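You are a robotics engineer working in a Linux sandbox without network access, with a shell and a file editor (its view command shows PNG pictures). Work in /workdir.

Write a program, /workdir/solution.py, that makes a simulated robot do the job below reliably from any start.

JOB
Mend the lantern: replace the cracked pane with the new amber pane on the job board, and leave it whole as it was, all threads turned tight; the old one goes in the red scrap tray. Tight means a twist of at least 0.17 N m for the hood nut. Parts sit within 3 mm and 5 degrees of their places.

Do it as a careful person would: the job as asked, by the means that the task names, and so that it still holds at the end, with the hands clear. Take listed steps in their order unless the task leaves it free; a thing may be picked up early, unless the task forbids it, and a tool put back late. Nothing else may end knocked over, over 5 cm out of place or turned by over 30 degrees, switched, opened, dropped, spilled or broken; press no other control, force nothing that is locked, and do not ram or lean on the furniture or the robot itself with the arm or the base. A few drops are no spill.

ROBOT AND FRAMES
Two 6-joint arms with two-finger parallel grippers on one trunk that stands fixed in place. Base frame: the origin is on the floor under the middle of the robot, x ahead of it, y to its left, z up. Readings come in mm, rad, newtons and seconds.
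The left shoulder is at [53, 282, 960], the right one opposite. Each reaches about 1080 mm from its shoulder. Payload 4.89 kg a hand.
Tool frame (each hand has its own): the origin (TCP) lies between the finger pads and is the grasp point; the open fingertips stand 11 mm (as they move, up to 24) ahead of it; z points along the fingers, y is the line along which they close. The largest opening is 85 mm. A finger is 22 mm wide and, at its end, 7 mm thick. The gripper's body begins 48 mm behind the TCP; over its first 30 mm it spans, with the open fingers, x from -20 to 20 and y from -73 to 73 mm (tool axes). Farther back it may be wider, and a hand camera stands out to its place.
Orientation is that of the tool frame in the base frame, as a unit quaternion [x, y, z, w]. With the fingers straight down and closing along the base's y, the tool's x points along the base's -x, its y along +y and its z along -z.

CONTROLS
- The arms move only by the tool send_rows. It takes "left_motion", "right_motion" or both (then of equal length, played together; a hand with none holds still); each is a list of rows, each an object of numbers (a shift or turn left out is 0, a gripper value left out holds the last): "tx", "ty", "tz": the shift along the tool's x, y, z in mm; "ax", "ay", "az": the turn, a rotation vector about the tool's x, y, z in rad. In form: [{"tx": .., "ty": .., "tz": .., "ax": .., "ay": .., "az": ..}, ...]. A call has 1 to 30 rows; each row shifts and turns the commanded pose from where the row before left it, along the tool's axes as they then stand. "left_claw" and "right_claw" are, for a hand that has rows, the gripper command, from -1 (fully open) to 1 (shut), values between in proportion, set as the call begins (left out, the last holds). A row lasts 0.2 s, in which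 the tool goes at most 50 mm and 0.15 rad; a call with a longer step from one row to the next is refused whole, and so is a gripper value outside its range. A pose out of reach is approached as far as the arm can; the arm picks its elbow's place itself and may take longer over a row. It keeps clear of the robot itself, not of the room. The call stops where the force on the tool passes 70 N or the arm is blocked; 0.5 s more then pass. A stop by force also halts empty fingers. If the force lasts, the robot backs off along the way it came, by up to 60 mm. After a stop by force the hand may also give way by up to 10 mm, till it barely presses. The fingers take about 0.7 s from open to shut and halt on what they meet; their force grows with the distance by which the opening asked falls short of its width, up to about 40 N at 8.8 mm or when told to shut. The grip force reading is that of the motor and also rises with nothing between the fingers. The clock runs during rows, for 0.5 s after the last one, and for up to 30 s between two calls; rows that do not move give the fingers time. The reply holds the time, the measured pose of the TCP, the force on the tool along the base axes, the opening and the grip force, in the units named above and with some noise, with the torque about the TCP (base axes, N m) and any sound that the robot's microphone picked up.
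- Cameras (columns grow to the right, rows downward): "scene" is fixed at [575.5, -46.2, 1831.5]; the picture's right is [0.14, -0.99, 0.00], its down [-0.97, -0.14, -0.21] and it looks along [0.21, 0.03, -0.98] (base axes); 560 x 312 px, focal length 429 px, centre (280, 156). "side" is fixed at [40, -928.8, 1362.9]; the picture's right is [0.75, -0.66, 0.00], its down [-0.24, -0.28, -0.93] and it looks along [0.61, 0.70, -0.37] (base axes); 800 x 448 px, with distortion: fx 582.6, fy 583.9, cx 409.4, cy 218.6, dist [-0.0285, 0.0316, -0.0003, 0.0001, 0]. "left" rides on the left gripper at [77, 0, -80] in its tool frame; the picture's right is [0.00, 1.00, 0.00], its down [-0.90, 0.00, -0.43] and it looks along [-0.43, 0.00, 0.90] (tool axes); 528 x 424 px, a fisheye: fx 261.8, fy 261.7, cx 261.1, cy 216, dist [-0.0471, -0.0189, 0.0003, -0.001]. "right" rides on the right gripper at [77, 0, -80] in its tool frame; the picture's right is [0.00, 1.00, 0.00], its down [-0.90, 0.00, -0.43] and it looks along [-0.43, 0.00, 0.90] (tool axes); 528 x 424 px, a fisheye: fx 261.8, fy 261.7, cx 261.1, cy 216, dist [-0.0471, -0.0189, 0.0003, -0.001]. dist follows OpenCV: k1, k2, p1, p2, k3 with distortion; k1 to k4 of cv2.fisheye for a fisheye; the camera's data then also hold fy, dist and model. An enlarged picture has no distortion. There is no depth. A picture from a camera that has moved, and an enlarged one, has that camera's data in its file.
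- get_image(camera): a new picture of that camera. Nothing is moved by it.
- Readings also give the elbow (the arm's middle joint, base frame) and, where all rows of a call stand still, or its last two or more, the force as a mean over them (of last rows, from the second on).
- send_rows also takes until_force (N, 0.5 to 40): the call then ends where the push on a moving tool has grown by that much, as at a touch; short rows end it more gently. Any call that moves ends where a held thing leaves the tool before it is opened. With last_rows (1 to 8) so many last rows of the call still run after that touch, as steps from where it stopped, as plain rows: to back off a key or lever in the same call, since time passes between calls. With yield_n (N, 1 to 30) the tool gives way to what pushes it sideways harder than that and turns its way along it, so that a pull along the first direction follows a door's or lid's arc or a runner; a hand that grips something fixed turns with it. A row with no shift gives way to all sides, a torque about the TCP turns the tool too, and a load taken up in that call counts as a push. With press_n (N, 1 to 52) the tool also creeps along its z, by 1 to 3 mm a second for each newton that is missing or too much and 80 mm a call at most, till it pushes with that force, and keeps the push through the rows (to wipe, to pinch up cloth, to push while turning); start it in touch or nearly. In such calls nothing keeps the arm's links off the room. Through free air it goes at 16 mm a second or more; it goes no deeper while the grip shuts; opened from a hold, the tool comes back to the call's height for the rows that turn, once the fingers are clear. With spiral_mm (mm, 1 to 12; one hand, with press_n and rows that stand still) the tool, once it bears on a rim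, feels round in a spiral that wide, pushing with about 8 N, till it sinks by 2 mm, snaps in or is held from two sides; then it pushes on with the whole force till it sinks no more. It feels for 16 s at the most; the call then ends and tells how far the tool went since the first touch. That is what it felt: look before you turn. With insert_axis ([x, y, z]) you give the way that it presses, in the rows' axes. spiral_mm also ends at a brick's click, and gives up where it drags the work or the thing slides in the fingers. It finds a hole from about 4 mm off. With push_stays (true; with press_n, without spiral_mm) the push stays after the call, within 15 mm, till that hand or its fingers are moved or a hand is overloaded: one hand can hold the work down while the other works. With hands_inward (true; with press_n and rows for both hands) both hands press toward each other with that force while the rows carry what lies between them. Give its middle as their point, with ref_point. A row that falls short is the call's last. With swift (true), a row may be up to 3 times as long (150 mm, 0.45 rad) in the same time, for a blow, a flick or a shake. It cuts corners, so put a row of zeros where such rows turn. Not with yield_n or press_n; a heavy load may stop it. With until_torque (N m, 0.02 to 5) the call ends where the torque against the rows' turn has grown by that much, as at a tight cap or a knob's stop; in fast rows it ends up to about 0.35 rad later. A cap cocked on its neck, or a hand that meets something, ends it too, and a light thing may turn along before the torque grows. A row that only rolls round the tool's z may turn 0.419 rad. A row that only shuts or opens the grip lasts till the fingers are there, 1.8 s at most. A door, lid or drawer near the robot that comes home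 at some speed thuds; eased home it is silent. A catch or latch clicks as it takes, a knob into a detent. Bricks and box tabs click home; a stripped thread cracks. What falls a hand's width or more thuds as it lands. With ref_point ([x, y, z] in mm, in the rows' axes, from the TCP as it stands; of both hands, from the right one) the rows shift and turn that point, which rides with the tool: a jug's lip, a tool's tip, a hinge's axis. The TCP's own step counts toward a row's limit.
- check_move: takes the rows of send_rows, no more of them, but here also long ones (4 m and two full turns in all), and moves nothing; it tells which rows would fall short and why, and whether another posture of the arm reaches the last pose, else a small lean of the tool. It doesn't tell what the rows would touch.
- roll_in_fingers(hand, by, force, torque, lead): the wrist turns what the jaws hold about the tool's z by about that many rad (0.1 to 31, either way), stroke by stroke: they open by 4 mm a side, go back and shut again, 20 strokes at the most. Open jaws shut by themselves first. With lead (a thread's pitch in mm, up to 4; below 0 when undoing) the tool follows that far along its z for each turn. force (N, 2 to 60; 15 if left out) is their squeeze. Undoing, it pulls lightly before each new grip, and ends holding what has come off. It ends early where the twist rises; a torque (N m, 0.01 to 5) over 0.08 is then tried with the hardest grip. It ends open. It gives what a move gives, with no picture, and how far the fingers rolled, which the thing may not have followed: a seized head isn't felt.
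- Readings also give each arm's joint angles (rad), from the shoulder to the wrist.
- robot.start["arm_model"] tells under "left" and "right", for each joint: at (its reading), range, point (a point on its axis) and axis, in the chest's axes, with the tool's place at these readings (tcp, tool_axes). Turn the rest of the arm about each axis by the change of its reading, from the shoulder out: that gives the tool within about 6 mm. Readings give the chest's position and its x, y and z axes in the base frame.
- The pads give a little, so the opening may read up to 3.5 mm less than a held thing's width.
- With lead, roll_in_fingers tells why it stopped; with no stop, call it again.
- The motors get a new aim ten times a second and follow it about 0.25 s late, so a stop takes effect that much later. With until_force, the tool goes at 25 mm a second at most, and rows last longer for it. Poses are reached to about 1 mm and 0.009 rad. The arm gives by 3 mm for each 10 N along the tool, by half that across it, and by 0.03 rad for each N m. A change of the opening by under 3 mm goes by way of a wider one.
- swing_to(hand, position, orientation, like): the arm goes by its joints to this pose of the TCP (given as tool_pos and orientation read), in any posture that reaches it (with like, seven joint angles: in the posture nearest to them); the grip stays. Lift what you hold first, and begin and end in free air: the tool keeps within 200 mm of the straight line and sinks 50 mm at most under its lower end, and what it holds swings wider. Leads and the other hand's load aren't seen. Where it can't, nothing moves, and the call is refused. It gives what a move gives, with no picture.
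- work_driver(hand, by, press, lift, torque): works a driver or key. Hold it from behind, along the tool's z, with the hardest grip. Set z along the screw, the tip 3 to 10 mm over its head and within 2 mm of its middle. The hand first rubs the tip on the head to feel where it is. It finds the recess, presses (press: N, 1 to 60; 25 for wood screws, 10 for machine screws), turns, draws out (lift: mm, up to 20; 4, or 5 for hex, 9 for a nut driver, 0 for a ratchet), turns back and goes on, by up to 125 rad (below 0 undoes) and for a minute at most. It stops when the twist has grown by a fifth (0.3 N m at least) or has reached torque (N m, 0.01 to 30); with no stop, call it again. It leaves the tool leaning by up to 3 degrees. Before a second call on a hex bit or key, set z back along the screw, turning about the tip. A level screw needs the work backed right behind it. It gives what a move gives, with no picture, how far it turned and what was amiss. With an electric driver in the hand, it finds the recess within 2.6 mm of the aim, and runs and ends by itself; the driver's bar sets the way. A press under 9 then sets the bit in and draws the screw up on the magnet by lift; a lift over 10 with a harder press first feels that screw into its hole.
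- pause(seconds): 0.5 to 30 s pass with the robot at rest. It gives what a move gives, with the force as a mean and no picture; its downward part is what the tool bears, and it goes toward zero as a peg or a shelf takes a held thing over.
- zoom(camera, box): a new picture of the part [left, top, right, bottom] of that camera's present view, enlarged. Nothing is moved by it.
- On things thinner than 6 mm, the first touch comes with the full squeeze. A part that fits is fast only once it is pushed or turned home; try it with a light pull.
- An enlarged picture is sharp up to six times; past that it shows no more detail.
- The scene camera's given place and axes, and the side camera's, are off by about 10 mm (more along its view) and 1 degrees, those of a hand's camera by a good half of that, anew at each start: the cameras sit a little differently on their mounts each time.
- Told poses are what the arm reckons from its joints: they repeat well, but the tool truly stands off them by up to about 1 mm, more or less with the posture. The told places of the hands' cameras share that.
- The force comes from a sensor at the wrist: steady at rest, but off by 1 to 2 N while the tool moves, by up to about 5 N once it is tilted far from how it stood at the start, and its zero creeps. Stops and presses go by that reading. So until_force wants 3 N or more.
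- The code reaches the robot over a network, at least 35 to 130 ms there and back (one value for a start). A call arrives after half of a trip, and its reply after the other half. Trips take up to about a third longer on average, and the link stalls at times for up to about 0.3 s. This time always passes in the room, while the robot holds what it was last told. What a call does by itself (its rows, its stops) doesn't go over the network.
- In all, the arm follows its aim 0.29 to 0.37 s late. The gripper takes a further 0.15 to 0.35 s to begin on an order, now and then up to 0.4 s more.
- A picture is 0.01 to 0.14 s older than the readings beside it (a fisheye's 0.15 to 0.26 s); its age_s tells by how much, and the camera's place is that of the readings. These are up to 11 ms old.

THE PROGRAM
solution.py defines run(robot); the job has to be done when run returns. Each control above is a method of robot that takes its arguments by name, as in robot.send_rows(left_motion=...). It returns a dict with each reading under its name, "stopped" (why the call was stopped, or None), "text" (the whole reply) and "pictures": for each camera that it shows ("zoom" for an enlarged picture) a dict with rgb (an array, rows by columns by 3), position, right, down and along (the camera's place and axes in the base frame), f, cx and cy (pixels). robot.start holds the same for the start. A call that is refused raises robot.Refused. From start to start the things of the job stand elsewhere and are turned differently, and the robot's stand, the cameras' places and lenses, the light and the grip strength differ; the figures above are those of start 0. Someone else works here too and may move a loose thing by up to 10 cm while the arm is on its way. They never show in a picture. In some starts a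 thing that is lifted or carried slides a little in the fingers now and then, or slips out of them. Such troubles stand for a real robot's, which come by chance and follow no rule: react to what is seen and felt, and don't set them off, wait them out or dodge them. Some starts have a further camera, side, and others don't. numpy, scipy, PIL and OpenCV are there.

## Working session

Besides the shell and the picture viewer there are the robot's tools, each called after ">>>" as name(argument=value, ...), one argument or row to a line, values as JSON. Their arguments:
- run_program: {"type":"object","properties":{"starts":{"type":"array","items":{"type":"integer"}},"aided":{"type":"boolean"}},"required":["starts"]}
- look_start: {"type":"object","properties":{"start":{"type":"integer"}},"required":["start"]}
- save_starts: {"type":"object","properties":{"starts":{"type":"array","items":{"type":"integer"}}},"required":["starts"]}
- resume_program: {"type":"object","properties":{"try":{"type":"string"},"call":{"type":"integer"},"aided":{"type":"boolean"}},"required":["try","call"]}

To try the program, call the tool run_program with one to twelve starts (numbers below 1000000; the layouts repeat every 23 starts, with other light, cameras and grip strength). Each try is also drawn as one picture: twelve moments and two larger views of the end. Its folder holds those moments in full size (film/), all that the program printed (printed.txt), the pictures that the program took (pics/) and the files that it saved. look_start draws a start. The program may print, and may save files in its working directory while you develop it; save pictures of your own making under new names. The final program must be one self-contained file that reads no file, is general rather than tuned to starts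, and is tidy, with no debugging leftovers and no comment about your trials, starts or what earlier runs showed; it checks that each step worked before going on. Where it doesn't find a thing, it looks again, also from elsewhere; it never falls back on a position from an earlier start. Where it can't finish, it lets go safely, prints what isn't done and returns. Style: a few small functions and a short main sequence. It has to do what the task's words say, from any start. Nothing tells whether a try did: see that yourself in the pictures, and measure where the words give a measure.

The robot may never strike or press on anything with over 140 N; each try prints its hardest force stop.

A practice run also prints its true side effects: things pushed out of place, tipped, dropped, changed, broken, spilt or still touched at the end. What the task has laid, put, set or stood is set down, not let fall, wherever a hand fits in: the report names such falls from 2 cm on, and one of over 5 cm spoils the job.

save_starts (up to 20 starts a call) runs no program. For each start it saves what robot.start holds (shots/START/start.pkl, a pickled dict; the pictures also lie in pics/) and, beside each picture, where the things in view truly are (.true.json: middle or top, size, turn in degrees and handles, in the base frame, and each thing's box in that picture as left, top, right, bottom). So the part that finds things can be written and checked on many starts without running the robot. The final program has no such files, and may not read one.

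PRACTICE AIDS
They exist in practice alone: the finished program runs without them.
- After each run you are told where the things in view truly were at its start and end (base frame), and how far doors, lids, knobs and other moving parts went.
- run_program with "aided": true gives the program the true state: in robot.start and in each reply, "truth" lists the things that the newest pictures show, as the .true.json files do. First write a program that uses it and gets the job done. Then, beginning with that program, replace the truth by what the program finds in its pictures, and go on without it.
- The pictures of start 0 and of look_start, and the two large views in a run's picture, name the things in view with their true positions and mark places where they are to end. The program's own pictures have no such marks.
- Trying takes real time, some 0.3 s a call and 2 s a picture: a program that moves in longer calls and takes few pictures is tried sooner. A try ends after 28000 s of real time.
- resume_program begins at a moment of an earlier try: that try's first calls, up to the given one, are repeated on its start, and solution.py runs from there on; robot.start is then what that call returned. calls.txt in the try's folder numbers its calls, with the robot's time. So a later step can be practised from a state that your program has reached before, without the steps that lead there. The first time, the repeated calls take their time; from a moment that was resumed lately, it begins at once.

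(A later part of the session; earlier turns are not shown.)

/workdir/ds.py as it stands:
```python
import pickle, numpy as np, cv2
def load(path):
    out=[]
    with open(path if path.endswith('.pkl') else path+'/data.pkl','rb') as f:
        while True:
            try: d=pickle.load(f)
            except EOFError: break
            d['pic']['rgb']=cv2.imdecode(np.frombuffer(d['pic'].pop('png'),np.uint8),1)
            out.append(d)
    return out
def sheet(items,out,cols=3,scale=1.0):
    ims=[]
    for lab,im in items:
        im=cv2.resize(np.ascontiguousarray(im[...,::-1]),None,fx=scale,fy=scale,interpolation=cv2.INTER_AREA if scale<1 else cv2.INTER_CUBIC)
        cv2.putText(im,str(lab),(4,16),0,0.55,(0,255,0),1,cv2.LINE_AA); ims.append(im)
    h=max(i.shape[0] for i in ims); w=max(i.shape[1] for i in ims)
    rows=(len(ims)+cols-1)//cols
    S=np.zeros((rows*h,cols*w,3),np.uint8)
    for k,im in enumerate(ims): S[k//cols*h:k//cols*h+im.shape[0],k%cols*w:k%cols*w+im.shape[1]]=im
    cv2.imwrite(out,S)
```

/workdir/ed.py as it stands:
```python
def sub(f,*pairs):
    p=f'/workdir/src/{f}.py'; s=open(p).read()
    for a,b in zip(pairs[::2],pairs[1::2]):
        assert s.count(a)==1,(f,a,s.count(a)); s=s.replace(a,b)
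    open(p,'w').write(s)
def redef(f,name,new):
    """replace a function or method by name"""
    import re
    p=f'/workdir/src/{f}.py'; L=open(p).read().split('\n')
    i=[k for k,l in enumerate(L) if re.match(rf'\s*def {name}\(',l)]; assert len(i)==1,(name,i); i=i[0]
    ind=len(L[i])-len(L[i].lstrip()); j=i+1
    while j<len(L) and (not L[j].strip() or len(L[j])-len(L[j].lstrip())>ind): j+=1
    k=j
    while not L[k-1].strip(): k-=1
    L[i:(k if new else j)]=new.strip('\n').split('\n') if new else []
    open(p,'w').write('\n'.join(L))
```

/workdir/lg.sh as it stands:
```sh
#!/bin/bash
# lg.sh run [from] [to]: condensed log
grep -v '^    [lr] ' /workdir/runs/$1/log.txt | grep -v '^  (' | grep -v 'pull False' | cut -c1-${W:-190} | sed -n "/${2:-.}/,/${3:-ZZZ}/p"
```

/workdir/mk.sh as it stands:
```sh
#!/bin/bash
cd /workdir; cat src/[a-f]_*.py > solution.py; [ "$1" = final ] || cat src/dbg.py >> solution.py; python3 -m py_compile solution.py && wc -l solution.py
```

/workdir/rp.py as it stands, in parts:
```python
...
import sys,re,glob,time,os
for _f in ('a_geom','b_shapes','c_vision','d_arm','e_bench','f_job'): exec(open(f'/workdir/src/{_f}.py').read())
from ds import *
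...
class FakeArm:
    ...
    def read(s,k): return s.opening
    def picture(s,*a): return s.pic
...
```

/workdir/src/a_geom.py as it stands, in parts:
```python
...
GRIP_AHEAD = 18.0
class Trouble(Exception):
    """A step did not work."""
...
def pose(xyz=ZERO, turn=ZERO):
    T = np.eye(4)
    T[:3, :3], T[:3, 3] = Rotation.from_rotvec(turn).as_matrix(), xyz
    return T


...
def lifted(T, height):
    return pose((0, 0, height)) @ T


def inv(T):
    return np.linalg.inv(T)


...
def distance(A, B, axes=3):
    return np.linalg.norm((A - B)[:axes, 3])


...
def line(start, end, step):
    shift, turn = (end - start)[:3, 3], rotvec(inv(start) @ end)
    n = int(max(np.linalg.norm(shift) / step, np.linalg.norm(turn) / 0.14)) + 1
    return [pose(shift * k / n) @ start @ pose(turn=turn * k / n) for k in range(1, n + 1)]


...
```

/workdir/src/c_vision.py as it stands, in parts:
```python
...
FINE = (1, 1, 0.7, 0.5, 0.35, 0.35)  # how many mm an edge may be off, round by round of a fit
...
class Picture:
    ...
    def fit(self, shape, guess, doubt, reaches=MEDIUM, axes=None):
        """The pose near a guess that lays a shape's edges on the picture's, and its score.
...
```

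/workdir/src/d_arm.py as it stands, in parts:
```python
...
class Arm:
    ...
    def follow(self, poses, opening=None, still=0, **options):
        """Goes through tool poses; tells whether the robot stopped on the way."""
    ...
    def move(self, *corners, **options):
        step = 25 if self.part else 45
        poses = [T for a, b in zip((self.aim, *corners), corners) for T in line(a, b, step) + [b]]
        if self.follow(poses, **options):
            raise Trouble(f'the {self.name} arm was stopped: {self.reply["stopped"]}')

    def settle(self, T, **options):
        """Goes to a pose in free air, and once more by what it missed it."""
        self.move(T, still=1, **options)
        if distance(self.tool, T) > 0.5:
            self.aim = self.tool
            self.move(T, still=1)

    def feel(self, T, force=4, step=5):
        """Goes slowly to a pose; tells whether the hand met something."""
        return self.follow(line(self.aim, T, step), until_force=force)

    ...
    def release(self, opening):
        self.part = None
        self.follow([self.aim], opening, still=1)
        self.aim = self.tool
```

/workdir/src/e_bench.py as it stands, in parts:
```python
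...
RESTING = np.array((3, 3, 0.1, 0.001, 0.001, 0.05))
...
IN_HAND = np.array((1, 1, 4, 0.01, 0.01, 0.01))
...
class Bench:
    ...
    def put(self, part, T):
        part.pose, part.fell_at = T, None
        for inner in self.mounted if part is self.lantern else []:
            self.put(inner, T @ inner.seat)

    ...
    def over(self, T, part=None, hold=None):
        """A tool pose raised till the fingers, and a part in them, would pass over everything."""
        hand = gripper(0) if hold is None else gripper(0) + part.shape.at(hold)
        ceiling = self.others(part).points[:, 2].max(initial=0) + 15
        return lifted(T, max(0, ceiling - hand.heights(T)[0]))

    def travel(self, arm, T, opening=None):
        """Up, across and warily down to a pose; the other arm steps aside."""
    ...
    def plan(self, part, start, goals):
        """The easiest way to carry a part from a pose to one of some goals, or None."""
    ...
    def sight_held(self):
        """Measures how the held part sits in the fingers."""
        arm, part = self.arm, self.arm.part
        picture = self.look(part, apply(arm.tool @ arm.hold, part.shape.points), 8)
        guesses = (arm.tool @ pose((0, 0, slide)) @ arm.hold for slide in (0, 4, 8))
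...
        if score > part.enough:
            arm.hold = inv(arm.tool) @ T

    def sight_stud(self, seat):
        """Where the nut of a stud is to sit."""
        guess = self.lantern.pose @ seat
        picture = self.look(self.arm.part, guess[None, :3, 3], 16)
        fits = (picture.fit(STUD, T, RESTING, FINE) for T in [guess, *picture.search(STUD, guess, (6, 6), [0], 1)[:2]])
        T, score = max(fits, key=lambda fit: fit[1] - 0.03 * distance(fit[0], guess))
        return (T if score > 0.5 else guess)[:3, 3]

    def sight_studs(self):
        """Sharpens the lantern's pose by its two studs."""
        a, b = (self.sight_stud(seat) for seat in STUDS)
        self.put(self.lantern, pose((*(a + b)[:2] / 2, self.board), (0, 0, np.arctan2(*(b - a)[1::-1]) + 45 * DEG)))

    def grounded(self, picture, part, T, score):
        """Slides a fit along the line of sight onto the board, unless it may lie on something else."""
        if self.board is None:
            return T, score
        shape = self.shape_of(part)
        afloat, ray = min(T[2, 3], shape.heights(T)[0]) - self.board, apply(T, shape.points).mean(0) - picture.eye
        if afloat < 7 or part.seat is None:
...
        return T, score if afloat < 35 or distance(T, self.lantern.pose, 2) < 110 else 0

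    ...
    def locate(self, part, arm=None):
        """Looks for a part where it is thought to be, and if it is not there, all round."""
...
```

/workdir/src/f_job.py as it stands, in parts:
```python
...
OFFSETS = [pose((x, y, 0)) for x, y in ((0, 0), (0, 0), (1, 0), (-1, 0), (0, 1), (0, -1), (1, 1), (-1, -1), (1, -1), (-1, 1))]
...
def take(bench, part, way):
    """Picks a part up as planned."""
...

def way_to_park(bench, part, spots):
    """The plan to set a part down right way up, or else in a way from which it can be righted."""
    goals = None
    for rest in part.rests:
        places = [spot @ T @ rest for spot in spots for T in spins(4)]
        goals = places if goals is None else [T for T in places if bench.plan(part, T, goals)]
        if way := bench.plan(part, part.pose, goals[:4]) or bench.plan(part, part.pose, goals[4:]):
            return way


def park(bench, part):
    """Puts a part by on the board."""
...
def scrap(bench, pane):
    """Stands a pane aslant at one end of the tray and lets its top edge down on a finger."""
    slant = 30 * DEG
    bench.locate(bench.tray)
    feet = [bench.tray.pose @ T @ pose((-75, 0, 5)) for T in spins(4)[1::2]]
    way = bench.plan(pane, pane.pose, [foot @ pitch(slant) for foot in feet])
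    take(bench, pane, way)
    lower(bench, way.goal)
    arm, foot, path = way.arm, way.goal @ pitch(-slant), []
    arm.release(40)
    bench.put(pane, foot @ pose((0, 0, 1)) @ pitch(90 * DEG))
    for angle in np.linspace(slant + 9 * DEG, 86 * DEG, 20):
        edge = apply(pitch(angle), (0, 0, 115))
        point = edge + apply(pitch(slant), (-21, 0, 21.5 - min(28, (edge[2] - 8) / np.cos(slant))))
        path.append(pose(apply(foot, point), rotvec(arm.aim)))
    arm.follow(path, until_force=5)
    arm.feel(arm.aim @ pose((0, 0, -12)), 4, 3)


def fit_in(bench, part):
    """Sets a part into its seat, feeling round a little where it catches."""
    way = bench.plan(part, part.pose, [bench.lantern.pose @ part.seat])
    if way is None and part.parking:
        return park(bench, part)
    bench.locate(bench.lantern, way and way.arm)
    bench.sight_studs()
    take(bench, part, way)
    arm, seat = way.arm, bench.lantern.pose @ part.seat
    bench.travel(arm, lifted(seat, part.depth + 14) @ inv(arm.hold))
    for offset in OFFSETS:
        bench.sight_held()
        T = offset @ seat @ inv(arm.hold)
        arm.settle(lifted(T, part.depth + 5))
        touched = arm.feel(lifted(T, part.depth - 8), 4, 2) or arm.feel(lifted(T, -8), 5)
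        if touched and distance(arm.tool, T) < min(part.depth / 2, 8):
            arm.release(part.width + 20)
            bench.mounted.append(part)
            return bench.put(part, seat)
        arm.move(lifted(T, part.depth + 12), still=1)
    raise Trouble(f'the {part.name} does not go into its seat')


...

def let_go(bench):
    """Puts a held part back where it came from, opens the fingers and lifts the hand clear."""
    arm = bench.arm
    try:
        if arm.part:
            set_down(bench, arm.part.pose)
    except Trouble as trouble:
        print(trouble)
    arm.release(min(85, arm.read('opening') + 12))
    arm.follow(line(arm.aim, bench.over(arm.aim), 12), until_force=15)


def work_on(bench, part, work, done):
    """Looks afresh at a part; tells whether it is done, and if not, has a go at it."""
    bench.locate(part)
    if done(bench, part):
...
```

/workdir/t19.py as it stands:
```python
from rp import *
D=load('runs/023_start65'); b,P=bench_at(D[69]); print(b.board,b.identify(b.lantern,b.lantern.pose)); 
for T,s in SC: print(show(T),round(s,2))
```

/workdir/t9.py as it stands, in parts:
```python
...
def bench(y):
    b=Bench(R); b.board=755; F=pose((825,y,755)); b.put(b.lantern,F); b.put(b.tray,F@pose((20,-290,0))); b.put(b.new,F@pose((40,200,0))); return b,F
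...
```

```bash
cd /workdir; cat > e21.py <<'E'
from ed import *
sub('e_bench','''            return picture.fit(shape, pose(-afloat * ray / ray[2]) @ T, RESTING, FINE)
''','''            T, on_board = picture.fit(shape, pose(-afloat * ray / ray[2]) @ T, RESTING, FINE)
            return T, max(on_board, score - 0.03 * abs(afloat))
''','''        guesses = (arm.tool @ pose((0, 0, slide)) @ arm.hold for slide in (0, 4, 8))
        T, score = best(picture.fit(part.shape, T, IN_HAND, axes=arm.tool @ pose((0, 0, GRIP_AHEAD))) for T in guesses)
''','''        guesses = [arm.tool @ pose((0, 0, slide)) @ arm.hold for slide in (0, 4, 8)]
        fits = (picture.fit(part.shape, T, IN_HAND, axes=arm.tool @ pose((0, 0, GRIP_AHEAD))) for T in guesses)
        T, score = best(fits, guesses[0], 0.005)
''','''        T, score = max(fits, key=lambda fit: fit[1] - 0.03 * distance(fit[0], guess))
''','''        T, score = best(fits, guess, 0.03)
''')
redef('c_vision','best','''
def best(fits, expected=pose(), per_mm=0.0):
    """The fit with the highest score, less a penalty for its distance from an expected pose."""
    return max(fits, key=lambda fit: fit[1] - per_mm * distance(fit[0], expected))
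''')
redef('f_job','lower','''
def lower(bench, goal, approach=(0, 0, 16)):
    """Carries the held part near a goal and lowers it till it bears."""
    arm, shift = bench.arm, pose(approach)
    bench.travel(arm, shift @ goal @ inv(arm.hold))
    if not arm.feel(inv(shift) @ goal @ inv(arm.hold), 3, 2.5):
        raise Trouble(f'nothing bears the {arm.part.name}')
''')
sub('f_job','pose((-75, 0, 5))','pose((-72, 0, 5))','    lower(bench, way.goal)\n','    lower(bench, way.goal, 40 * way.goal[:3, 2])\n',
'''def way_to_park(''','''def insert(bench, seat):
    """Lets the held part down into a close fit, feeling round a little where it catches."""
    arm, part = bench.arm, bench.arm.part
    bench.travel(arm, lifted(seat, part.depth + 14) @ inv(arm.hold))
    for offset in OFFSETS:
        bench.sight_held()
        T = offset @ seat @ inv(arm.hold)
        arm.settle(lifted(T, part.depth + 5))
        touched = arm.feel(lifted(T, part.depth - 8), 4, 2) or arm.feel(lifted(T, -14), 5)
        if touched and distance(arm.tool, T) < min(part.depth / 2, 12):
            arm.release(part.width + 20)
            return bench.put(part, seat)
        arm.move(lifted(T, part.depth + 12), still=1)
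    raise Trouble(f'the {part.name} does not go into its seat')


def way_to_park(''')
redef('f_job','fit_in','''
def fit_in(bench, part):
    """Sets a part into its seat in the lantern, or first puts it where that can be done from."""
    way = bench.plan(part, part.pose, [bench.lantern.pose @ part.seat])
    if way is None and part.parking:
        return park(bench, part)
    bench.locate(bench.lantern, way and way.arm)
    bench.sight_studs()
    take(bench, part, way)
    insert(bench, bench.lantern.pose @ part.seat)
    bench.mounted.append(part)
''')
redef('f_job','let_go','''
def let_go(bench):
    """Puts a held part back where it came from, or else lowers it onto what is below; lifts the open hand clear."""
    arm = bench.arm
    try:
        if arm.part:
            (set_down if arm.part.parking else insert)(bench, arm.part.pose)
    except Trouble as trouble:
        print(trouble)
        if arm.part:
            arm.part = None
            arm.feel(lifted(arm.aim, bench.board + 25 - arm.aim[2, 3]))
    arm.release(min(85, arm.read('opening') + 12))
    arm.follow(line(arm.aim, bench.over(arm.aim), 12), until_force=15)
''')
E
python3 e21.py; ./mk.sh; python3 t19.py | head -1;  python3 rp.py 022_start48 nut 85 121 149 159; python3 t15.py
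```

```text
1183 solution.py
755.4476988263743 True
022_start48 85 near nut False 0.71 -> False 0.68 [657.5  17.3 765.7 -47.   79.1  46.4] diff 0 tint [] 2.8s
022_start48 121 near nut False 0.6 -> False 0.63 [ 960.7 -233.1  901.6   -3.1   -2.8    0.1] diff 0 tint [] 2.1s
022_start48 149 near nut False 0.6 -> False 0.63 [ 930.5 -207.5  906.2   65.2   69.7  -67.6] diff 0 tint [] 2.1s
022_start48 159 near nut False 0.71 -> False 0.68 [737.  136.4 900.8 -18.7  88.6  18. ] diff 0 tint [] 2.0s
sight 98 diff [0.06 0.12 0.34] new [0.71 0.73 0.82] old [0.71 0.73 0.82]
stud 94 diff [0.02 0.03 0.08] new [0.69 0.75 0.84] old [0.6  0.69 0.79]
held 22 diff [0.   0.08 0.35] new [0.79 0.79 0.82] old [0.79 0.79 0.81]
```

>>> run_program(
  starts=[68,69,70,71,72,73,74,75,76,77,78,79],
)

```text
start 68: the program ran to its end; ended at 844 s after 398 calls; force stops 0; side effects: none; picture: runs/024_start68/film.png
truly, at the start (base frame, mm): amber pane middle [865.0, 200.0, 812.0], turned -90.0 degrees; amber pane middle [825.0, -50.0, 828.0], turned 0.0 degrees; amber pane middle [825.0, 50.0, 828.0], turned 0.0 degrees; brass keeper middle [825.0, 0.0, 892.0], turned -90.0 degrees; lantern hood middle [825.0, 0.0, 923.0], turned -90.0 degrees; hood nut middle [775.0, 50.0, 908.0], turned -90.0 degrees; hood nut middle [875.0, -50.0, 908.0], turned -90.0 degrees; cracked pane middle [775.0, 0.0, 828.0], turned -90.0 degrees; red scrap tray top [845.0, -290.0, 759.0], turned -90.0 degrees
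truly, at the end (base frame, mm): amber pane middle [775.0, -1.0, 828.0], turned -90.0 degrees; amber pane middle [824.0, -51.0, 828.0], turned 0.0 degrees; amber pane middle [874.0, -1.0, 828.0], turned -90.0 degrees; amber pane middle [825.0, 49.0, 828.0], turned 0.0 degrees; brass keeper middle [825.0, -2.0, 892.0], turned -90.0 degrees; lantern hood middle [825.0, -1.0, 923.0], turned -90.0 degrees; hood nut middle [775.0, 49.0, 908.0], turned -66.0 degrees; hood nut middle [874.0, -51.0, 908.0], turned -2.0 degrees; cracked pane middle [845.0, -314.0, 761.0], turned 180.0 degrees; red scrap tray top [845.0, -290.0, 759.0], turned -90.0 degrees; scrap tray middle [845.0, -290.0, 770.0], turned -90.0 degrees
twist 0.26
twist 0.26
The lantern is mended.
t 844.0 pics 80 cpu 55

start 69: the program ran to its end; ended at 492 s after 261 calls; force stops 0; side effects: none; picture: runs/024_start69/film.png
truly, at the start (base frame, mm): amber pane middle [865.0, 250.0, 812.0], turned -90.0 degrees; amber pane middle [825.0, 0.0, 828.0], turned 0.0 degrees; amber pane middle [825.0, 100.0, 828.0], turned 0.0 degrees; brass keeper middle [825.0, 50.0, 892.0], turned -90.0 degrees; lantern hood middle [825.0, 50.0, 923.0], turned -90.0 degrees; hood nut middle [775.0, 100.0, 908.0], turned -90.0 degrees; hood nut middle [875.0, 0.0, 908.0], turned -90.0 degrees; cracked pane middle [775.0, 50.0, 828.0], turned -90.0 degrees; red scrap tray top [845.0, -240.0, 759.0], turned -90.0 degrees
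truly, at the end (base frame, mm): amber pane middle [865.0, 250.0, 812.0], turned -90.0 degrees; amber pane middle [825.0, -1.0, 828.0], turned 0.0 degrees; amber pane middle [875.0, 50.0, 828.0], turned -90.0 degrees; amber pane middle [825.0, 99.0, 828.0], turned 0.0 degrees; brass keeper middle [825.0, 49.0, 892.0], turned -90.0 degrees; lantern hood middle [729.0, 280.0, 781.0], turned -90.0 degrees; hood nut middle [697.0, 79.0, 762.0], turned 177.0 degrees; hood nut middle [712.0, -81.0, 762.0], turned -155.0 degrees; cracked pane middle [775.0, 49.0, 828.0], turned -90.0 degrees; red scrap tray top [845.0, -240.0, 759.0], turned -90.0 degrees; lantern frame middle [824.0, 49.0, 830.0], turned -90.0 degrees; job board middle [795.0, 50.0, 755.0], turned -90.0 degrees; scrap tray middle [845.0, -240.0, 770.0], turned -90.0 degrees
no room for the keeper on the board
no room for the keeper on the board
no room for the keeper on the board
no room for the keeper on the board
no room for the keeper on the board
no room for the keeper on the board
no room for the keeper on the board
no room for the keeper on the board
no room for the keeper on the board
no room for the keeper on the board
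no room for the keeper on the board
no room for the keeper on the board
no room for the keeper on the board
no room for the keeper on the board
giving up; not done: park keeper, scrap cracked pane, fit_in new pane, fit_in keeper, fit_in hood, screw_on near nut, screw_on far nut
t 491.5 pics 73 cpu 45

start 70: the program ran to its end; ended at 828 s after 392 calls; force stops 0; side effects: none; picture: runs/024_start70/film.png
truly, at the start (base frame, mm): amber pane middle [865.0, 200.0, 812.0], turned -90.0 degrees; amber pane middle [825.0, -50.0, 828.0], turned 0.0 degrees; amber pane middle [825.0, 50.0, 828.0], turned 0.0 degrees; brass keeper middle [825.0, 0.0, 892.0], turned -90.0 degrees; lantern hood middle [825.0, 0.0, 923.0], turned -90.0 degrees; hood nut middle [775.0, 50.0, 908.0], turned -90.0 degrees; hood nut middle [875.0, -50.0, 908.0], turned -90.0 degrees; cracked pane middle [775.0, 0.0, 828.0], turned -90.0 degrees; red scrap tray top [845.0, -290.0, 759.0], turned -90.0 degrees
truly, at the end (base frame, mm): amber pane middle [776.0, 1.0, 828.0], turned -90.0 degrees; amber pane middle [825.0, -50.0, 828.0], turned 0.0 degrees; amber pane middle [875.0, 0.0, 828.0], turned -90.0 degrees; amber pane middle [825.0, 50.0, 828.0], turned 0.0 degrees; brass keeper middle [826.0, 0.0, 892.0], turned -90.0 degrees; lantern hood middle [826.0, 0.0, 923.0], turned -90.0 degrees; hood nut middle [775.0, 50.0, 908.0], turned -61.0 degrees; hood nut middle [875.0, -50.0, 908.0], turned 4.0 degrees; cracked pane middle [846.0, -315.0, 761.0], turned 180.0 degrees; red scrap tray top [845.0, -290.0, 759.0], turned -90.0 degrees; scrap tray middle [845.0, -290.0, 770.0], turned -90.0 degrees
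the keeper slipped out of the fingers
twist 0.26
twist 0.26
The lantern is mended.
t 828.3 pics 82 cpu 61

start 71: the program ran to its end; ended at 816 s after 387 calls; force stops 0; side effects: none; picture: runs/024_start71/film.png
truly, at the start (base frame, mm): amber pane middle [865.0, 200.0, 812.0], turned -90.0 degrees; amber pane middle [825.0, -50.0, 828.0], turned 0.0 degrees; amber pane middle [825.0, 50.0, 828.0], turned 0.0 degrees; brass keeper middle [825.0, 0.0, 892.0], turned -90.0 degrees; lantern hood middle [825.0, 0.0, 923.0], turned -90.0 degrees; hood nut middle [775.0, 50.0, 908.0], turned -90.0 degrees; hood nut middle [875.0, -50.0, 908.0], turned -90.0 degrees; cracked pane middle [775.0, 0.0, 828.0], turned -90.0 degrees; red scrap tray top [845.0, -290.0, 759.0], turned -90.0 degrees; lantern frame middle [824.0, 0.0, 830.0], turned -90.0 degrees
truly, at the end (base frame, mm): amber pane middle [776.0, 0.0, 828.0], turned -90.0 degrees; amber pane middle [825.0, -51.0, 828.0], turned 0.0 degrees; amber pane middle [875.0, -1.0, 828.0], turned -90.0 degrees; amber pane middle [825.0, 49.0, 828.0], turned 0.0 degrees; brass keeper middle [825.0, -1.0, 892.0], turned -90.0 degrees; lantern hood middle [826.0, -1.0, 923.0], turned -90.0 degrees; hood nut middle [776.0, 49.0, 908.0], turned -64.0 degrees; hood nut middle [875.0, -51.0, 908.0], turned 4.0 degrees; cracked pane middle [847.0, -315.0, 761.0], turned 180.0 degrees; red scrap tray top [845.0, -290.0, 759.0], turned -90.0 degrees; scrap tray middle [845.0, -290.0, 770.0], turned -90.0 degrees
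twist 0.26
twist 0.25
The lantern is mended.
t 816.0 pics 79 cpu 55

start 72: the program ran to its end; ended at 843 s after 398 calls; force stops 0; side effects: none; picture: runs/024_start72/film.png
truly, at the start (base frame, mm): amber pane middle [865.0, 250.0, 812.0], turned -90.0 degrees; amber pane middle [825.0, 0.0, 828.0], turned 0.0 degrees; amber pane middle [825.0, 100.0, 828.0], turned 0.0 degrees; brass keeper middle [825.0, 50.0, 892.0], turned -90.0 degrees; lantern hood middle [825.0, 50.0, 923.0], turned -90.0 degrees; hood nut middle [775.0, 100.0, 908.0], turned -90.0 degrees; hood nut middle [875.0, 0.0, 908.0], turned -90.0 degrees; cracked pane middle [775.0, 50.0, 828.0], turned -90.0 degrees; red scrap tray top [845.0, -240.0, 759.0], turned -90.0 degrees
truly, at the end (base frame, mm): amber pane middle [774.0, 50.0, 828.0], turned -90.0 degrees; amber pane middle [824.0, -1.0, 828.0], turned 0.0 degrees; amber pane middle [874.0, 49.0, 828.0], turned -90.0 degrees; amber pane middle [824.0, 99.0, 828.0], turned 0.0 degrees; brass keeper middle [824.0, 50.0, 892.0], turned -90.0 degrees; lantern hood middle [825.0, 48.0, 923.0], turned -90.0 degrees; hood nut middle [774.0, 99.0, 908.0], turned -64.0 degrees; hood nut middle [874.0, -1.0, 908.0], turned -120.0 degrees; cracked pane middle [845.0, -265.0, 761.0], turned 180.0 degrees; red scrap tray top [845.0, -240.0, 759.0], turned -90.0 degrees
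twist 0.26
twist 0.27
The lantern is mended.
t 842.7 pics 79 cpu 54

start 73: the program ran to its end; ended at 842 s after 393 calls; force stops 0; side effects: none; picture: runs/024_start73/film.png
truly, at the start (base frame, mm): amber pane middle [865.0, 200.0, 812.0], turned -90.0 degrees; amber pane middle [825.0, -50.0, 828.0], turned 0.0 degrees; amber pane middle [825.0, 50.0, 828.0], turned 0.0 degrees; brass keeper middle [825.0, 0.0, 892.0], turned -90.0 degrees; lantern hood middle [825.0, 0.0, 923.0], turned -90.0 degrees; hood nut middle [775.0, 50.0, 908.0], turned -90.0 degrees; hood nut middle [875.0, -50.0, 908.0], turned -90.0 degrees; cracked pane middle [775.0, 0.0, 828.0], turned -90.0 degrees; red scrap tray top [845.0, -290.0, 759.0], turned -90.0 degrees
truly, at the end (base frame, mm): amber pane middle [775.0, -2.0, 828.0], turned -90.0 degrees; amber pane middle [824.0, -52.0, 828.0], turned 0.0 degrees; amber pane middle [875.0, -2.0, 828.0], turned -91.0 degrees; amber pane middle [825.0, 48.0, 828.0], turned 0.0 degrees; brass keeper middle [825.0, -2.0, 892.0], turned -90.0 degrees; lantern hood middle [825.0, -2.0, 923.0], turned -91.0 degrees; hood nut middle [775.0, 49.0, 908.0], turned -67.0 degrees; hood nut middle [874.0, -52.0, 908.0], turned -1.0 degrees; cracked pane middle [845.0, -314.0, 761.0], turned 180.0 degrees; red scrap tray top [845.0, -290.0, 759.0], turned -90.0 degrees; scrap tray middle [845.0, -290.0, 770.0], turned -90.0 degrees
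twist 0.26
twist 0.25
The lantern is mended.
t 842.0 pics 79 cpu 54

start 74: the program ran to its end; ended at 883 s after 395 calls; force stops 0; side effects: none; picture: runs/024_start74/film.png
truly, at the start (base frame, mm): amber pane middle [865.0, 200.0, 812.0], turned -90.0 degrees; amber pane middle [825.0, -50.0, 828.0], turned 0.0 degrees; amber pane middle [825.0, 50.0, 828.0], turned 0.0 degrees; brass keeper middle [825.0, 0.0, 892.0], turned -90.0 degrees; lantern hood middle [825.0, 0.0, 923.0], turned -90.0 degrees; hood nut middle [775.0, 50.0, 908.0], turned -90.0 degrees; hood nut middle [875.0, -50.0, 908.0], turned -90.0 degrees; cracked pane middle [775.0, 0.0, 828.0], turned -90.0 degrees; red scrap tray top [845.0, -290.0, 759.0], turned -90.0 degrees
truly, at the end (base frame, mm): amber pane middle [776.0, -2.0, 828.0], turned -90.0 degrees; amber pane middle [826.0, -51.0, 828.0], turned 0.0 degrees; amber pane middle [876.0, -1.0, 828.0], turned -90.0 degrees; amber pane middle [826.0, 49.0, 828.0], turned 0.0 degrees; brass keeper middle [826.0, -1.0, 892.0], turned -90.0 degrees; lantern hood middle [826.0, -2.0, 923.0], turned -90.0 degrees; hood nut middle [776.0, 49.0, 908.0], turned -63.0 degrees; hood nut middle [876.0, -51.0, 908.0], turned 8.0 degrees; cracked pane middle [848.0, -314.0, 761.0], turned -180.0 degrees; red scrap tray top [845.0, -290.0, 759.0], turned -90.0 degrees; scrap tray middle [845.0, -290.0, 770.0], turned -90.0 degrees
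twist 0.26
the fingers missed the far nut
twist 0.25
The lantern is mended.
t 883.1 pics 83 cpu 60

start 75: the program ran to its end; ended at 858 s after 389 calls; force stops 0; side effects: none; picture: runs/024_start75/film.png
truly, at the start (base frame, mm): amber pane middle [865.0, 200.0, 812.0], turned -90.0 degrees; amber pane middle [825.0, -50.0, 828.0], turned 0.0 degrees; amber pane middle [825.0, 50.0, 828.0], turned 0.0 degrees; brass keeper middle [825.0, 0.0, 892.0], turned -90.0 degrees; lantern hood middle [825.0, 0.0, 923.0], turned -90.0 degrees; hood nut middle [775.0, 50.0, 908.0], turned -90.0 degrees; hood nut middle [875.0, -50.0, 908.0], turned -90.0 degrees; cracked pane middle [775.0, 0.0, 828.0], turned -90.0 degrees; red scrap tray top [845.0, -290.0, 759.0], turned -90.0 degrees
truly, at the end (base frame, mm): amber pane middle [776.0, -3.0, 828.0], turned -90.0 degrees; amber pane middle [825.0, -53.0, 828.0], turned 0.0 degrees; amber pane middle [875.0, -3.0, 828.0], turned -90.0 degrees; amber pane middle [825.0, 47.0, 828.0], turned 0.0 degrees; brass keeper middle [826.0, -3.0, 892.0], turned -90.0 degrees; lantern hood middle [826.0, -3.0, 923.0], turned -90.0 degrees; hood nut middle [775.0, 47.0, 908.0], turned -64.0 degrees; hood nut middle [875.0, -53.0, 908.0], turned 1.0 degrees; cracked pane middle [846.0, -314.0, 761.0], turned -180.0 degrees; red scrap tray top [845.0, -290.0, 759.0], turned -90.0 degrees; scrap tray middle [845.0, -290.0, 770.0], turned -90.0 degrees
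twist 0.27
twist 0.26
The lantern is mended.
t 858.3 pics 78 cpu 52

start 76: the program ran to its end; ended at 818 s after 395 calls; force stops 0; side effects: none; picture: runs/024_start76/film.png
truly, at the start (base frame, mm): amber pane middle [865.0, 150.0, 812.0], turned -90.0 degrees; amber pane middle [825.0, -100.0, 828.0], turned 0.0 degrees; amber pane middle [825.0, 0.0, 828.0], turned 0.0 degrees; brass keeper middle [825.0, -50.0, 892.0], turned -90.0 degrees; lantern hood middle [825.0, -50.0, 923.0], turned -90.0 degrees; hood nut middle [775.0, 0.0, 908.0], turned -90.0 degrees; hood nut middle [875.0, -100.0, 908.0], turned -90.0 degrees; cracked pane middle [775.0, -50.0, 828.0], turned -90.0 degrees; red scrap tray top [845.0, -340.0, 759.0], turned -90.0 degrees
truly, at the end (base frame, mm): amber pane middle [775.0, -50.0, 828.0], turned -90.0 degrees; amber pane middle [825.0, -100.0, 828.0], turned 0.0 degrees; amber pane middle [875.0, -50.0, 828.0], turned -90.0 degrees; amber pane middle [826.0, 0.0, 828.0], turned 0.0 degrees; brass keeper middle [825.0, -50.0, 892.0], turned -90.0 degrees; lantern hood middle [826.0, -50.0, 923.0], turned -90.0 degrees; hood nut middle [776.0, 0.0, 908.0], turned -61.0 degrees; hood nut middle [875.0, -101.0, 908.0], turned -1.0 degrees; cracked pane middle [845.0, -365.0, 761.0], turned 180.0 degrees; red scrap tray top [845.0, -341.0, 759.0], turned -90.0 degrees; scrap tray middle [845.0, -341.0, 770.0], turned -90.0 degrees
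twist 0.27
twist 0.26
The lantern is mended.
t 818.2 pics 80 cpu 52

start 77: the program ran to its end; ended at 827 s after 393 calls; force stops 0; side effects: none; picture: runs/024_start77/film.png
truly, at the start (base frame, mm): amber pane middle [865.0, 200.0, 812.0], turned -90.0 degrees; amber pane middle [825.0, -50.0, 828.0], turned 0.0 degrees; amber pane middle [825.0, 50.0, 828.0], turned 0.0 degrees; brass keeper middle [825.0, 0.0, 892.0], turned -90.0 degrees; lantern hood middle [825.0, 0.0, 923.0], turned -90.0 degrees; hood nut middle [775.0, 50.0, 908.0], turned -90.0 degrees; hood nut middle [875.0, -50.0, 908.0], turned -90.0 degrees; cracked pane middle [775.0, 0.0, 828.0], turned -90.0 degrees; red scrap tray top [845.0, -290.0, 759.0], turned -90.0 degrees
truly, at the end (base frame, mm): amber pane middle [775.0, -2.0, 828.0], turned -91.0 degrees; amber pane middle [824.0, -52.0, 828.0], turned -1.0 degrees; amber pane middle [875.0, -3.0, 828.0], turned -91.0 degrees; amber pane middle [826.0, 48.0, 828.0], turned -1.0 degrees; brass keeper middle [825.0, -2.0, 892.0], turned -91.0 degrees; lantern hood middle [826.0, -2.0, 923.0], turned -91.0 degrees; hood nut middle [776.0, 48.0, 908.0], turned -65.0 degrees; hood nut middle [875.0, -53.0, 908.0], turned 4.0 degrees; cracked pane middle [845.0, -315.0, 761.0], turned 179.0 degrees; red scrap tray top [845.0, -291.0, 759.0], turned -90.0 degrees; scrap tray middle [845.0, -291.0, 770.0], turned -90.0 degrees
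twist 0.25
twist 0.29
The lantern is mended.
t 826.9 pics 80 cpu 54

start 78: the program ran to its end; ended at 857 s after 391 calls; force stops 0; side effects: none; picture: runs/024_start78/film.png
truly, at the start (base frame, mm): amber pane middle [865.0, 150.0, 812.0], turned -90.0 degrees; amber pane middle [825.0, -100.0, 828.0], turned 0.0 degrees; amber pane middle [825.0, 0.0, 828.0], turned 0.0 degrees; brass keeper middle [825.0, -50.0, 892.0], turned -90.0 degrees; lantern hood middle [825.0, -50.0, 923.0], turned -90.0 degrees; hood nut middle [775.0, 0.0, 908.0], turned -90.0 degrees; hood nut middle [875.0, -100.0, 908.0], turned -90.0 degrees; cracked pane middle [775.0, -50.0, 828.0], turned -90.0 degrees; red scrap tray top [845.0, -340.0, 759.0], turned -90.0 degrees
truly, at the end (base frame, mm): amber pane middle [775.0, -50.0, 828.0], turned -90.0 degrees; amber pane middle [825.0, -102.0, 828.0], turned 0.0 degrees; amber pane middle [875.0, -52.0, 828.0], turned -90.0 degrees; amber pane middle [826.0, -2.0, 828.0], turned 0.0 degrees; brass keeper middle [825.0, -51.0, 892.0], turned -91.0 degrees; lantern hood middle [826.0, -51.0, 923.0], turned -91.0 degrees; hood nut middle [776.0, -1.0, 908.0], turned -56.0 degrees; hood nut middle [875.0, -102.0, 908.0], turned -1.0 degrees; cracked pane middle [846.0, -364.0, 761.0], turned -180.0 degrees; red scrap tray top [845.0, -340.0, 759.0], turned -90.0 degrees; scrap tray middle [845.0, -340.0, 770.0], turned -90.0 degrees
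twist 0.27
twist 0.26
The lantern is mended.
t 857.4 pics 79 cpu 54

start 79: the program ran to its end; ended at 796 s after 389 calls; force stops 0; side effects: none; picture: runs/024_start79/film.png
truly, at the start (base frame, mm): amber pane middle [865.0, 200.0, 812.0], turned -90.0 degrees; amber pane middle [825.0, -50.0, 828.0], turned 0.0 degrees; amber pane middle [825.0, 50.0, 828.0], turned 0.0 degrees; brass keeper middle [825.0, 0.0, 892.0], turned -90.0 degrees; lantern hood middle [825.0, 0.0, 923.0], turned -90.0 degrees; hood nut middle [775.0, 50.0, 908.0], turned -90.0 degrees; hood nut middle [875.0, -50.0, 908.0], turned -90.0 degrees; cracked pane middle [775.0, 0.0, 828.0], turned -90.0 degrees; red scrap tray top [845.0, -290.0, 759.0], turned -90.0 degrees
truly, at the end (base frame, mm): amber pane middle [775.0, -3.0, 828.0], turned -90.0 degrees; amber pane middle [826.0, -52.0, 828.0], turned 0.0 degrees; amber pane middle [875.0, -2.0, 828.0], turned -90.0 degrees; amber pane middle [825.0, 48.0, 828.0], turned 0.0 degrees; brass keeper middle [825.0, -2.0, 892.0], turned -90.0 degrees; lantern hood middle [826.0, -2.0, 923.0], turned -90.0 degrees; hood nut middle [775.0, 48.0, 908.0], turned -66.0 degrees; hood nut middle [876.0, -52.0, 908.0], turned -16.0 degrees; cracked pane middle [846.0, -281.0, 761.0], turned -175.0 degrees; red scrap tray top [846.0, -305.0, 759.0], turned -85.0 degrees; scrap tray middle [846.0, -305.0, 770.0], turned -85.0 degrees
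the far nut slipped out of the fingers
twist 0.26
twist 0.27
The lantern is mended.
t 795.8 pics 81 cpu 57
```

```bash
cd /workdir; W=170 ./lg.sh 024_start69 '== park hood' | head -20; echo; sed -n '/== scrap/,/== fit_in new/p' runs/024_start79/log.txt | grep -v '^  (' | cut -c1-170; python3 - <<'E'
from ds import *
D=load('runs/024_start69')
S=[d for d in D if 'free_spots' in d['tag']]
print([d['n'] for d in S])
sheet([(d['n'],d['pic']['rgb']) for d in S[1:4]],'v/a.png',3)
E
```

```text
== park hood
  identify lantern True #27 0.72 0.72 0.71 0.71 [826.3  48.7 755.4  -0.1  -0.3   0.3] -> [825.3  48.9 755.3  -0.1  -0.3   0.3] 
  sight hood True #28 0.76 [824.4  49.2 897.2  -0.1  -0.3   0.3] 
  spot hood 29 [-98. 231.   0.]
  plan hood ('left', (0, 10), (0, 10), array([727.3, 279.9, 755.3,   0. ,   0. , 180. ]))
  sight hood True #30 0.79 [ 824.5   49.   897.2    0.5   -0.2 -179.7] 
  identify hood True #31 0.88 0.88 0.87 0.87 [727.3 279.9 755.3   0.    0.  180. ] -> [ 729.1  279.4  755.4    0.1   -0.1 -179.8] 
== park keeper
  identify lantern True #32 0.75 0.75 0.75 0.75 [825.3  48.9 755.3  -0.1  -0.3   0.3] -> [825.9  49.  755.3  -0.1  -0.4   0.2] 
  sight keeper True #33 0.85 [824.8  48.6 887.3  -0.1  -0.4   0.2] 
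TROUBLE no room for the keeper on the board
  identify lantern True #35 0.76 0.76 0.76 0.76 [825.9  49.  755.3  -0.1  -0.4   0.2] -> [825.3  48.9 755.3  -0.2  -0.3   0.3] 
  sight keeper True #36 0.84 [824.7  49.2 887.4  -0.1  -0.3   0.3] 
TROUBLE no room for the keeper on the board
  identify lantern True #38 0.75 0.75 0.75 0.75 [825.3  48.9 755.3  -0.2  -0.3   0.3] -> [825.7  48.9 755.3  -0.2  -0.3   0.2] 
  sight keeper True #39 0.83 [824.8  49.1 887.3  -0.2  -0.3   0.2] 
TROUBLE no room for the keeper on the board
  identify lantern True #41 0.75 0.75 0.75 0.75 [825.7  48.9 755.3  -0.2  -0.3   0.2] -> [826.2  48.9 755.3  -0.2  -0.4   0.3] 
  sight keeper True #42 0.84 [825.1  49.1 887.4  -0.2  -0.4   0.3] 
TROUBLE no room for the keeper on the board

== scrap cracked pane
    l t=389.7 n=9 [796.9, -3.8, 1003.0] F [-0.2, -0.1, -0.4] Tz 0.0 op 85.3 {'t_claw': -1.0} 
  identify lantern True #39 0.76 0.76 0.76 0.76 [827.   -3.  755.9  -0.2  -0.2   0.1] -> [826.7  -2.6 755.7  -0.1  -0.3   0.2] 
  sight cracked pane True #40 0.69 [776.6  -2.7 771.4  -0.1  -0.3   0.1] 
    l t=393.7 n=14 [540.7, 339.9, 1079.1] F [-0.7, -0.3, -0.2] Tz 0.01 op 85.3  
    r t=396.5 n=11 [816.8, -293.5, 1003.0] F [0.8, -0.2, 0.3] Tz 0.0 op 85.3 {'t_claw': -1.0} 
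  identify scrap tray True #41 0.79 0.73 0.69 0.66 [ 846.9 -294.2  755.8   -0.    -0.    -0. ] -> [ 847.3 -306.3  755.7    0.    -0.1    5.1] 
  plan cracked pane ('right', (90, 0), (5, 30), array([ 840.8, -234.6,  760.7,   22.3,   24.2,  -82.8]))
    r t=401.7 n=16 [775.7, -2.2, 949.6] F [0.8, 0.1, -0.1] Tz 0.0 op 20.0 {'t_claw': 0.53} 
  sight cracked pane True #42 0.43 [776.2  -2.7 771.4  -0.1  -0.2  -0.1] 
    r t=403.0 n=3 [775.3, -2.3, 917.8] F [0.5, -0.3, 0.5] Tz 0.0 op 20.0  
    r t=404.2 n=3 [775.3, -2.3, 919.0] F [1.4, 0.7, -0.1] Tz -0.01 op 20.0  
    r t=406.4 n=8 [775.4, -2.3, 879.6] F [0.8, 0.4, 0.1] Tz 0.03 op 20.0 {'_force': 4.0} 
    r t=407.8 n=1 [775.5, -2.3, 879.6] F [0.9, 0.3, -0.1] Tz 0.09 op 4.1 {'t_claw': 1.0} 
    r t=409.6 n=6 [775.6, -2.3, 904.5] F [1.3, 0.2, -1.6] Tz 0.05 op 4.1 {'_force': 8.0} 
    r t=414.5 n=21 [846.0, -308.9, 1014.9] F [2.7, 2.0, -1.5] Tz 0.2 op 4.1  
    r t=420.6 n=13 [846.7, -307.9, 888.3] F [2.0, 1.2, -2.2] Tz 0.14 op 4.1 {'_force': 8.0} 
    r t=424.1 n=30 [845.4, -292.4, 861.7] F [2.3, 1.9, -0.2] Tz 0.15 op 4.1 {'_force': 3.0} ['stopped in row 15 (right hand): the force on the tool changed by as much as 
    r t=425.8 n=2 [844.8, -293.4, 861.6] F [2.0, 0.6, -1.0] Tz 0.15 op 40.0 {'t_claw': 0.06} 
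    r t=430.6 n=20 [851.1, -341.2, 797.8] F [1.9, 2.1, 0.3] Tz 0.14 op 40.0 {'_force': 5.0} 
    r t=432.0 n=4 [851.0, -347.8, 808.1] F [2.0, 1.8, -0.4] Tz 0.12 op 40.0 {'_force': 4.0} 
    r t=434.9 n=11 [811.6, -233.6, 1003.8] F [0.2, -0.2, 0.9] Tz 0.01 op 84.8 {'t_claw': -1.0} 
  identify cracked pane True #43 0.92 0.92 0.62 0.62 [ 840.8 -234.6  761.7   65.6   71.5  -65.4] -> [ 842.1 -224.6  757.8   65.7   71.4  -65.6] 
== fit_in new pane
[19, 24, 29, 34, 37, 40, 43, 46, 49, 52, 55, 58, 61, 64, 67, 70, 73]
```

View /workdir/v/a.png

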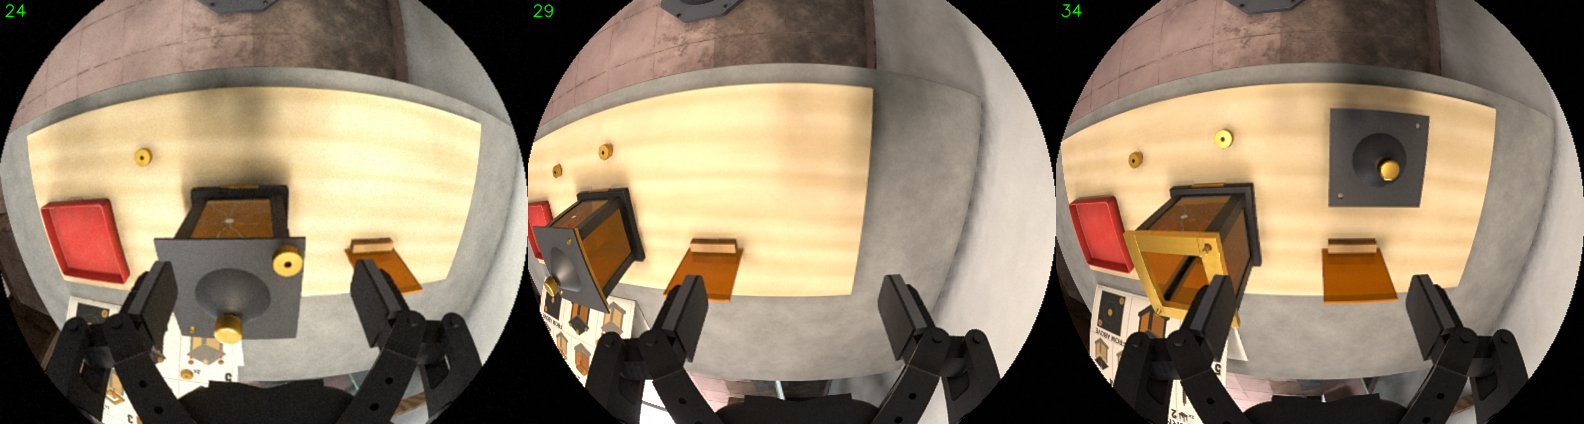

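```bash
cd /workdir; sed -n '/pull True/,/== park near/p' runs/024_start79/log.txt | grep -v '^  (' | cut -c1-180 | head -32; python3 - <<'E'
from ds import *
D=load('runs/024_start79')
sheet([(f"{d['n']} {d['tag'][-20:]}",cv2.resize(d['pic']['rgb'],None,fx=400/d['pic']['rgb'].shape[1],fy=400/d['pic']['rgb'].shape[1])) for d in D[18:26]],'v/a.png',4)
E
```

```text
  pull True
    r t=208.8 n=6 [875.4, -53.9, 947.0] F [1.2, 1.6, -1.0] Tz 0.03 op 24.8 {'_force': 4.0} 
    r t=210.6 n=6 [871.9, -51.7, 956.9] F [1.5, 1.0, -1.6] Tz -0.02 op 24.8 {'swift': 1.0} 
    r t=213.8 n=13 [707.2, -132.3, 991.3] F [0.8, 0.3, -0.6] Tz 0.0 op 0.0  ['heard: thud', 'stopped in row 13 (right hand): the held thing left the tool; the commanded pose is now
TROUBLE the far nut slipped out of the fingers
    r t=215.2 n=2 [707.2, -132.2, 991.3] F [0.6, 0.1, -0.7] Tz 0.0 op 11.9 {'t_claw': 0.72} 
    r t=216.0 n=1 [707.2, -132.2, 991.4] F [0.5, 0.1, -0.8] Tz 0.0 op 11.9 {'_force': 15.0} 
    r t=219.0 n=8 [843.9, -49.9, 1003.9] F [1.3, 1.2, -0.2] Tz -0.01 op 85.3 {'t_claw': -1.0} 
  identify far nut False #21 0.36 0.31 0.29 0.28 [875.3 -50.3 902.   -0.   -0.   24. ] -> [875.3 -50.3 902.   -0.   -0.   24. ] 
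    r t=223.6 n=9 [677.7, -132.7, 1004.4] F [1.4, 0.3, -0.8] Tz -0.02 op 85.3 {'t_claw': -1.0} 
  identify far nut True #23 0.94 0.94 0.92 0.87 [ 783.1 -185.9  755.7    0.     0.     0. ] -> [ 783.3 -185.4  755.7    0.     0.    -0.3] 
  hunt far nut True #23 0.94 0.94 0.92 0.87
== park near nut
  pull True
    l t=295.2 n=6 [775.9, 47.8, 945.2] F [-0.8, -0.2, -1.4] Tz -0.01 op 24.0 {'_force': 4.0} 
    l t=297.4 n=8 [775.7, 47.8, 954.7] F [-0.8, 0.6, -0.2] Tz 0.0 op 24.0 {'swift': 1.0} 
    l t=299.9 n=9 [695.9, 28.9, 990.6] F [0.5, 0.2, -1.0] Tz -0.01 op 24.0  
    l t=308.6 n=19 [695.9, 29.6, 797.7] F [0.1, 0.0, 0.0] Tz 0.0 op 24.0 {'_force': 8.0} 
    l t=311.0 n=13 [696.0, 29.6, 781.6] F [-0.3, 0.2, -0.5] Tz 0.02 op 24.0 {'_force': 3.0} ['stopped in row 9 (left hand): the force on the tool changed by as much as was asked; t
    l t=312.4 n=2 [696.0, 29.6, 781.6] F [-0.8, -0.1, -0.2] Tz 0.02 op 40.5 {'t_claw': 0.05} 
    l t=315.2 n=11 [666.6, 29.3, 1004.2] F [0.0, 0.0, -0.4] Tz 0.01 op 85.3 {'t_claw': -1.0} 
  identify near nut True #28 0.94 0.94 0.92 0.88 [696.1  29.6 755.8   0.    0.  -21.2] -> [696.   29.2 755.7  -0.    0.  -21.7] 
== park hood
    l t=320.1 n=7 [797.2, -0.5, 1003.2] F [-0.1, -0.1, 0.7] Tz 0.01 op 85.3 {'t_claw': -1.0} 
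  identify lantern True #29 0.68 0.68 0.68 0.67 [826.1  -0.4 755.8  -0.   -0.1  -0.2] -> [826.9  -2.7 755.9  -0.1  -0.2   0.1] 
  sight hood True #30 0.74 [826.4  -2.5 897.9  -0.1  -0.2   0.1] 
    l t=324.2 n=12 [740.0, 312.5, 1003.5] F [-0.5, -0.9, -0.7] Tz 0.0 op 85.3 {'t_claw': -1.0} 
  spot hood 31 [-118.  315.    0.]
  plan hood ('left', (0, 10), (0, 10), array([708.9, 312.3, 755.9,   0. ,   0. , 180. ]))
    l t=328.6 n=12 [823.7, -2.9, 1015.3] F [-0.8, -0.2, -0.3] Tz 0.01 op 40.0 {'t_claw': 0.07} 
  sight hood True #32 0.75 [ 826.2   -2.3  898.     0.3   -0.2 -179.8] 
    l t=329.9 n=3 [823.2, -2.8, 983.5] F [-0.1, -0.4, -0.8] Tz 0.01 op 40.0  
```

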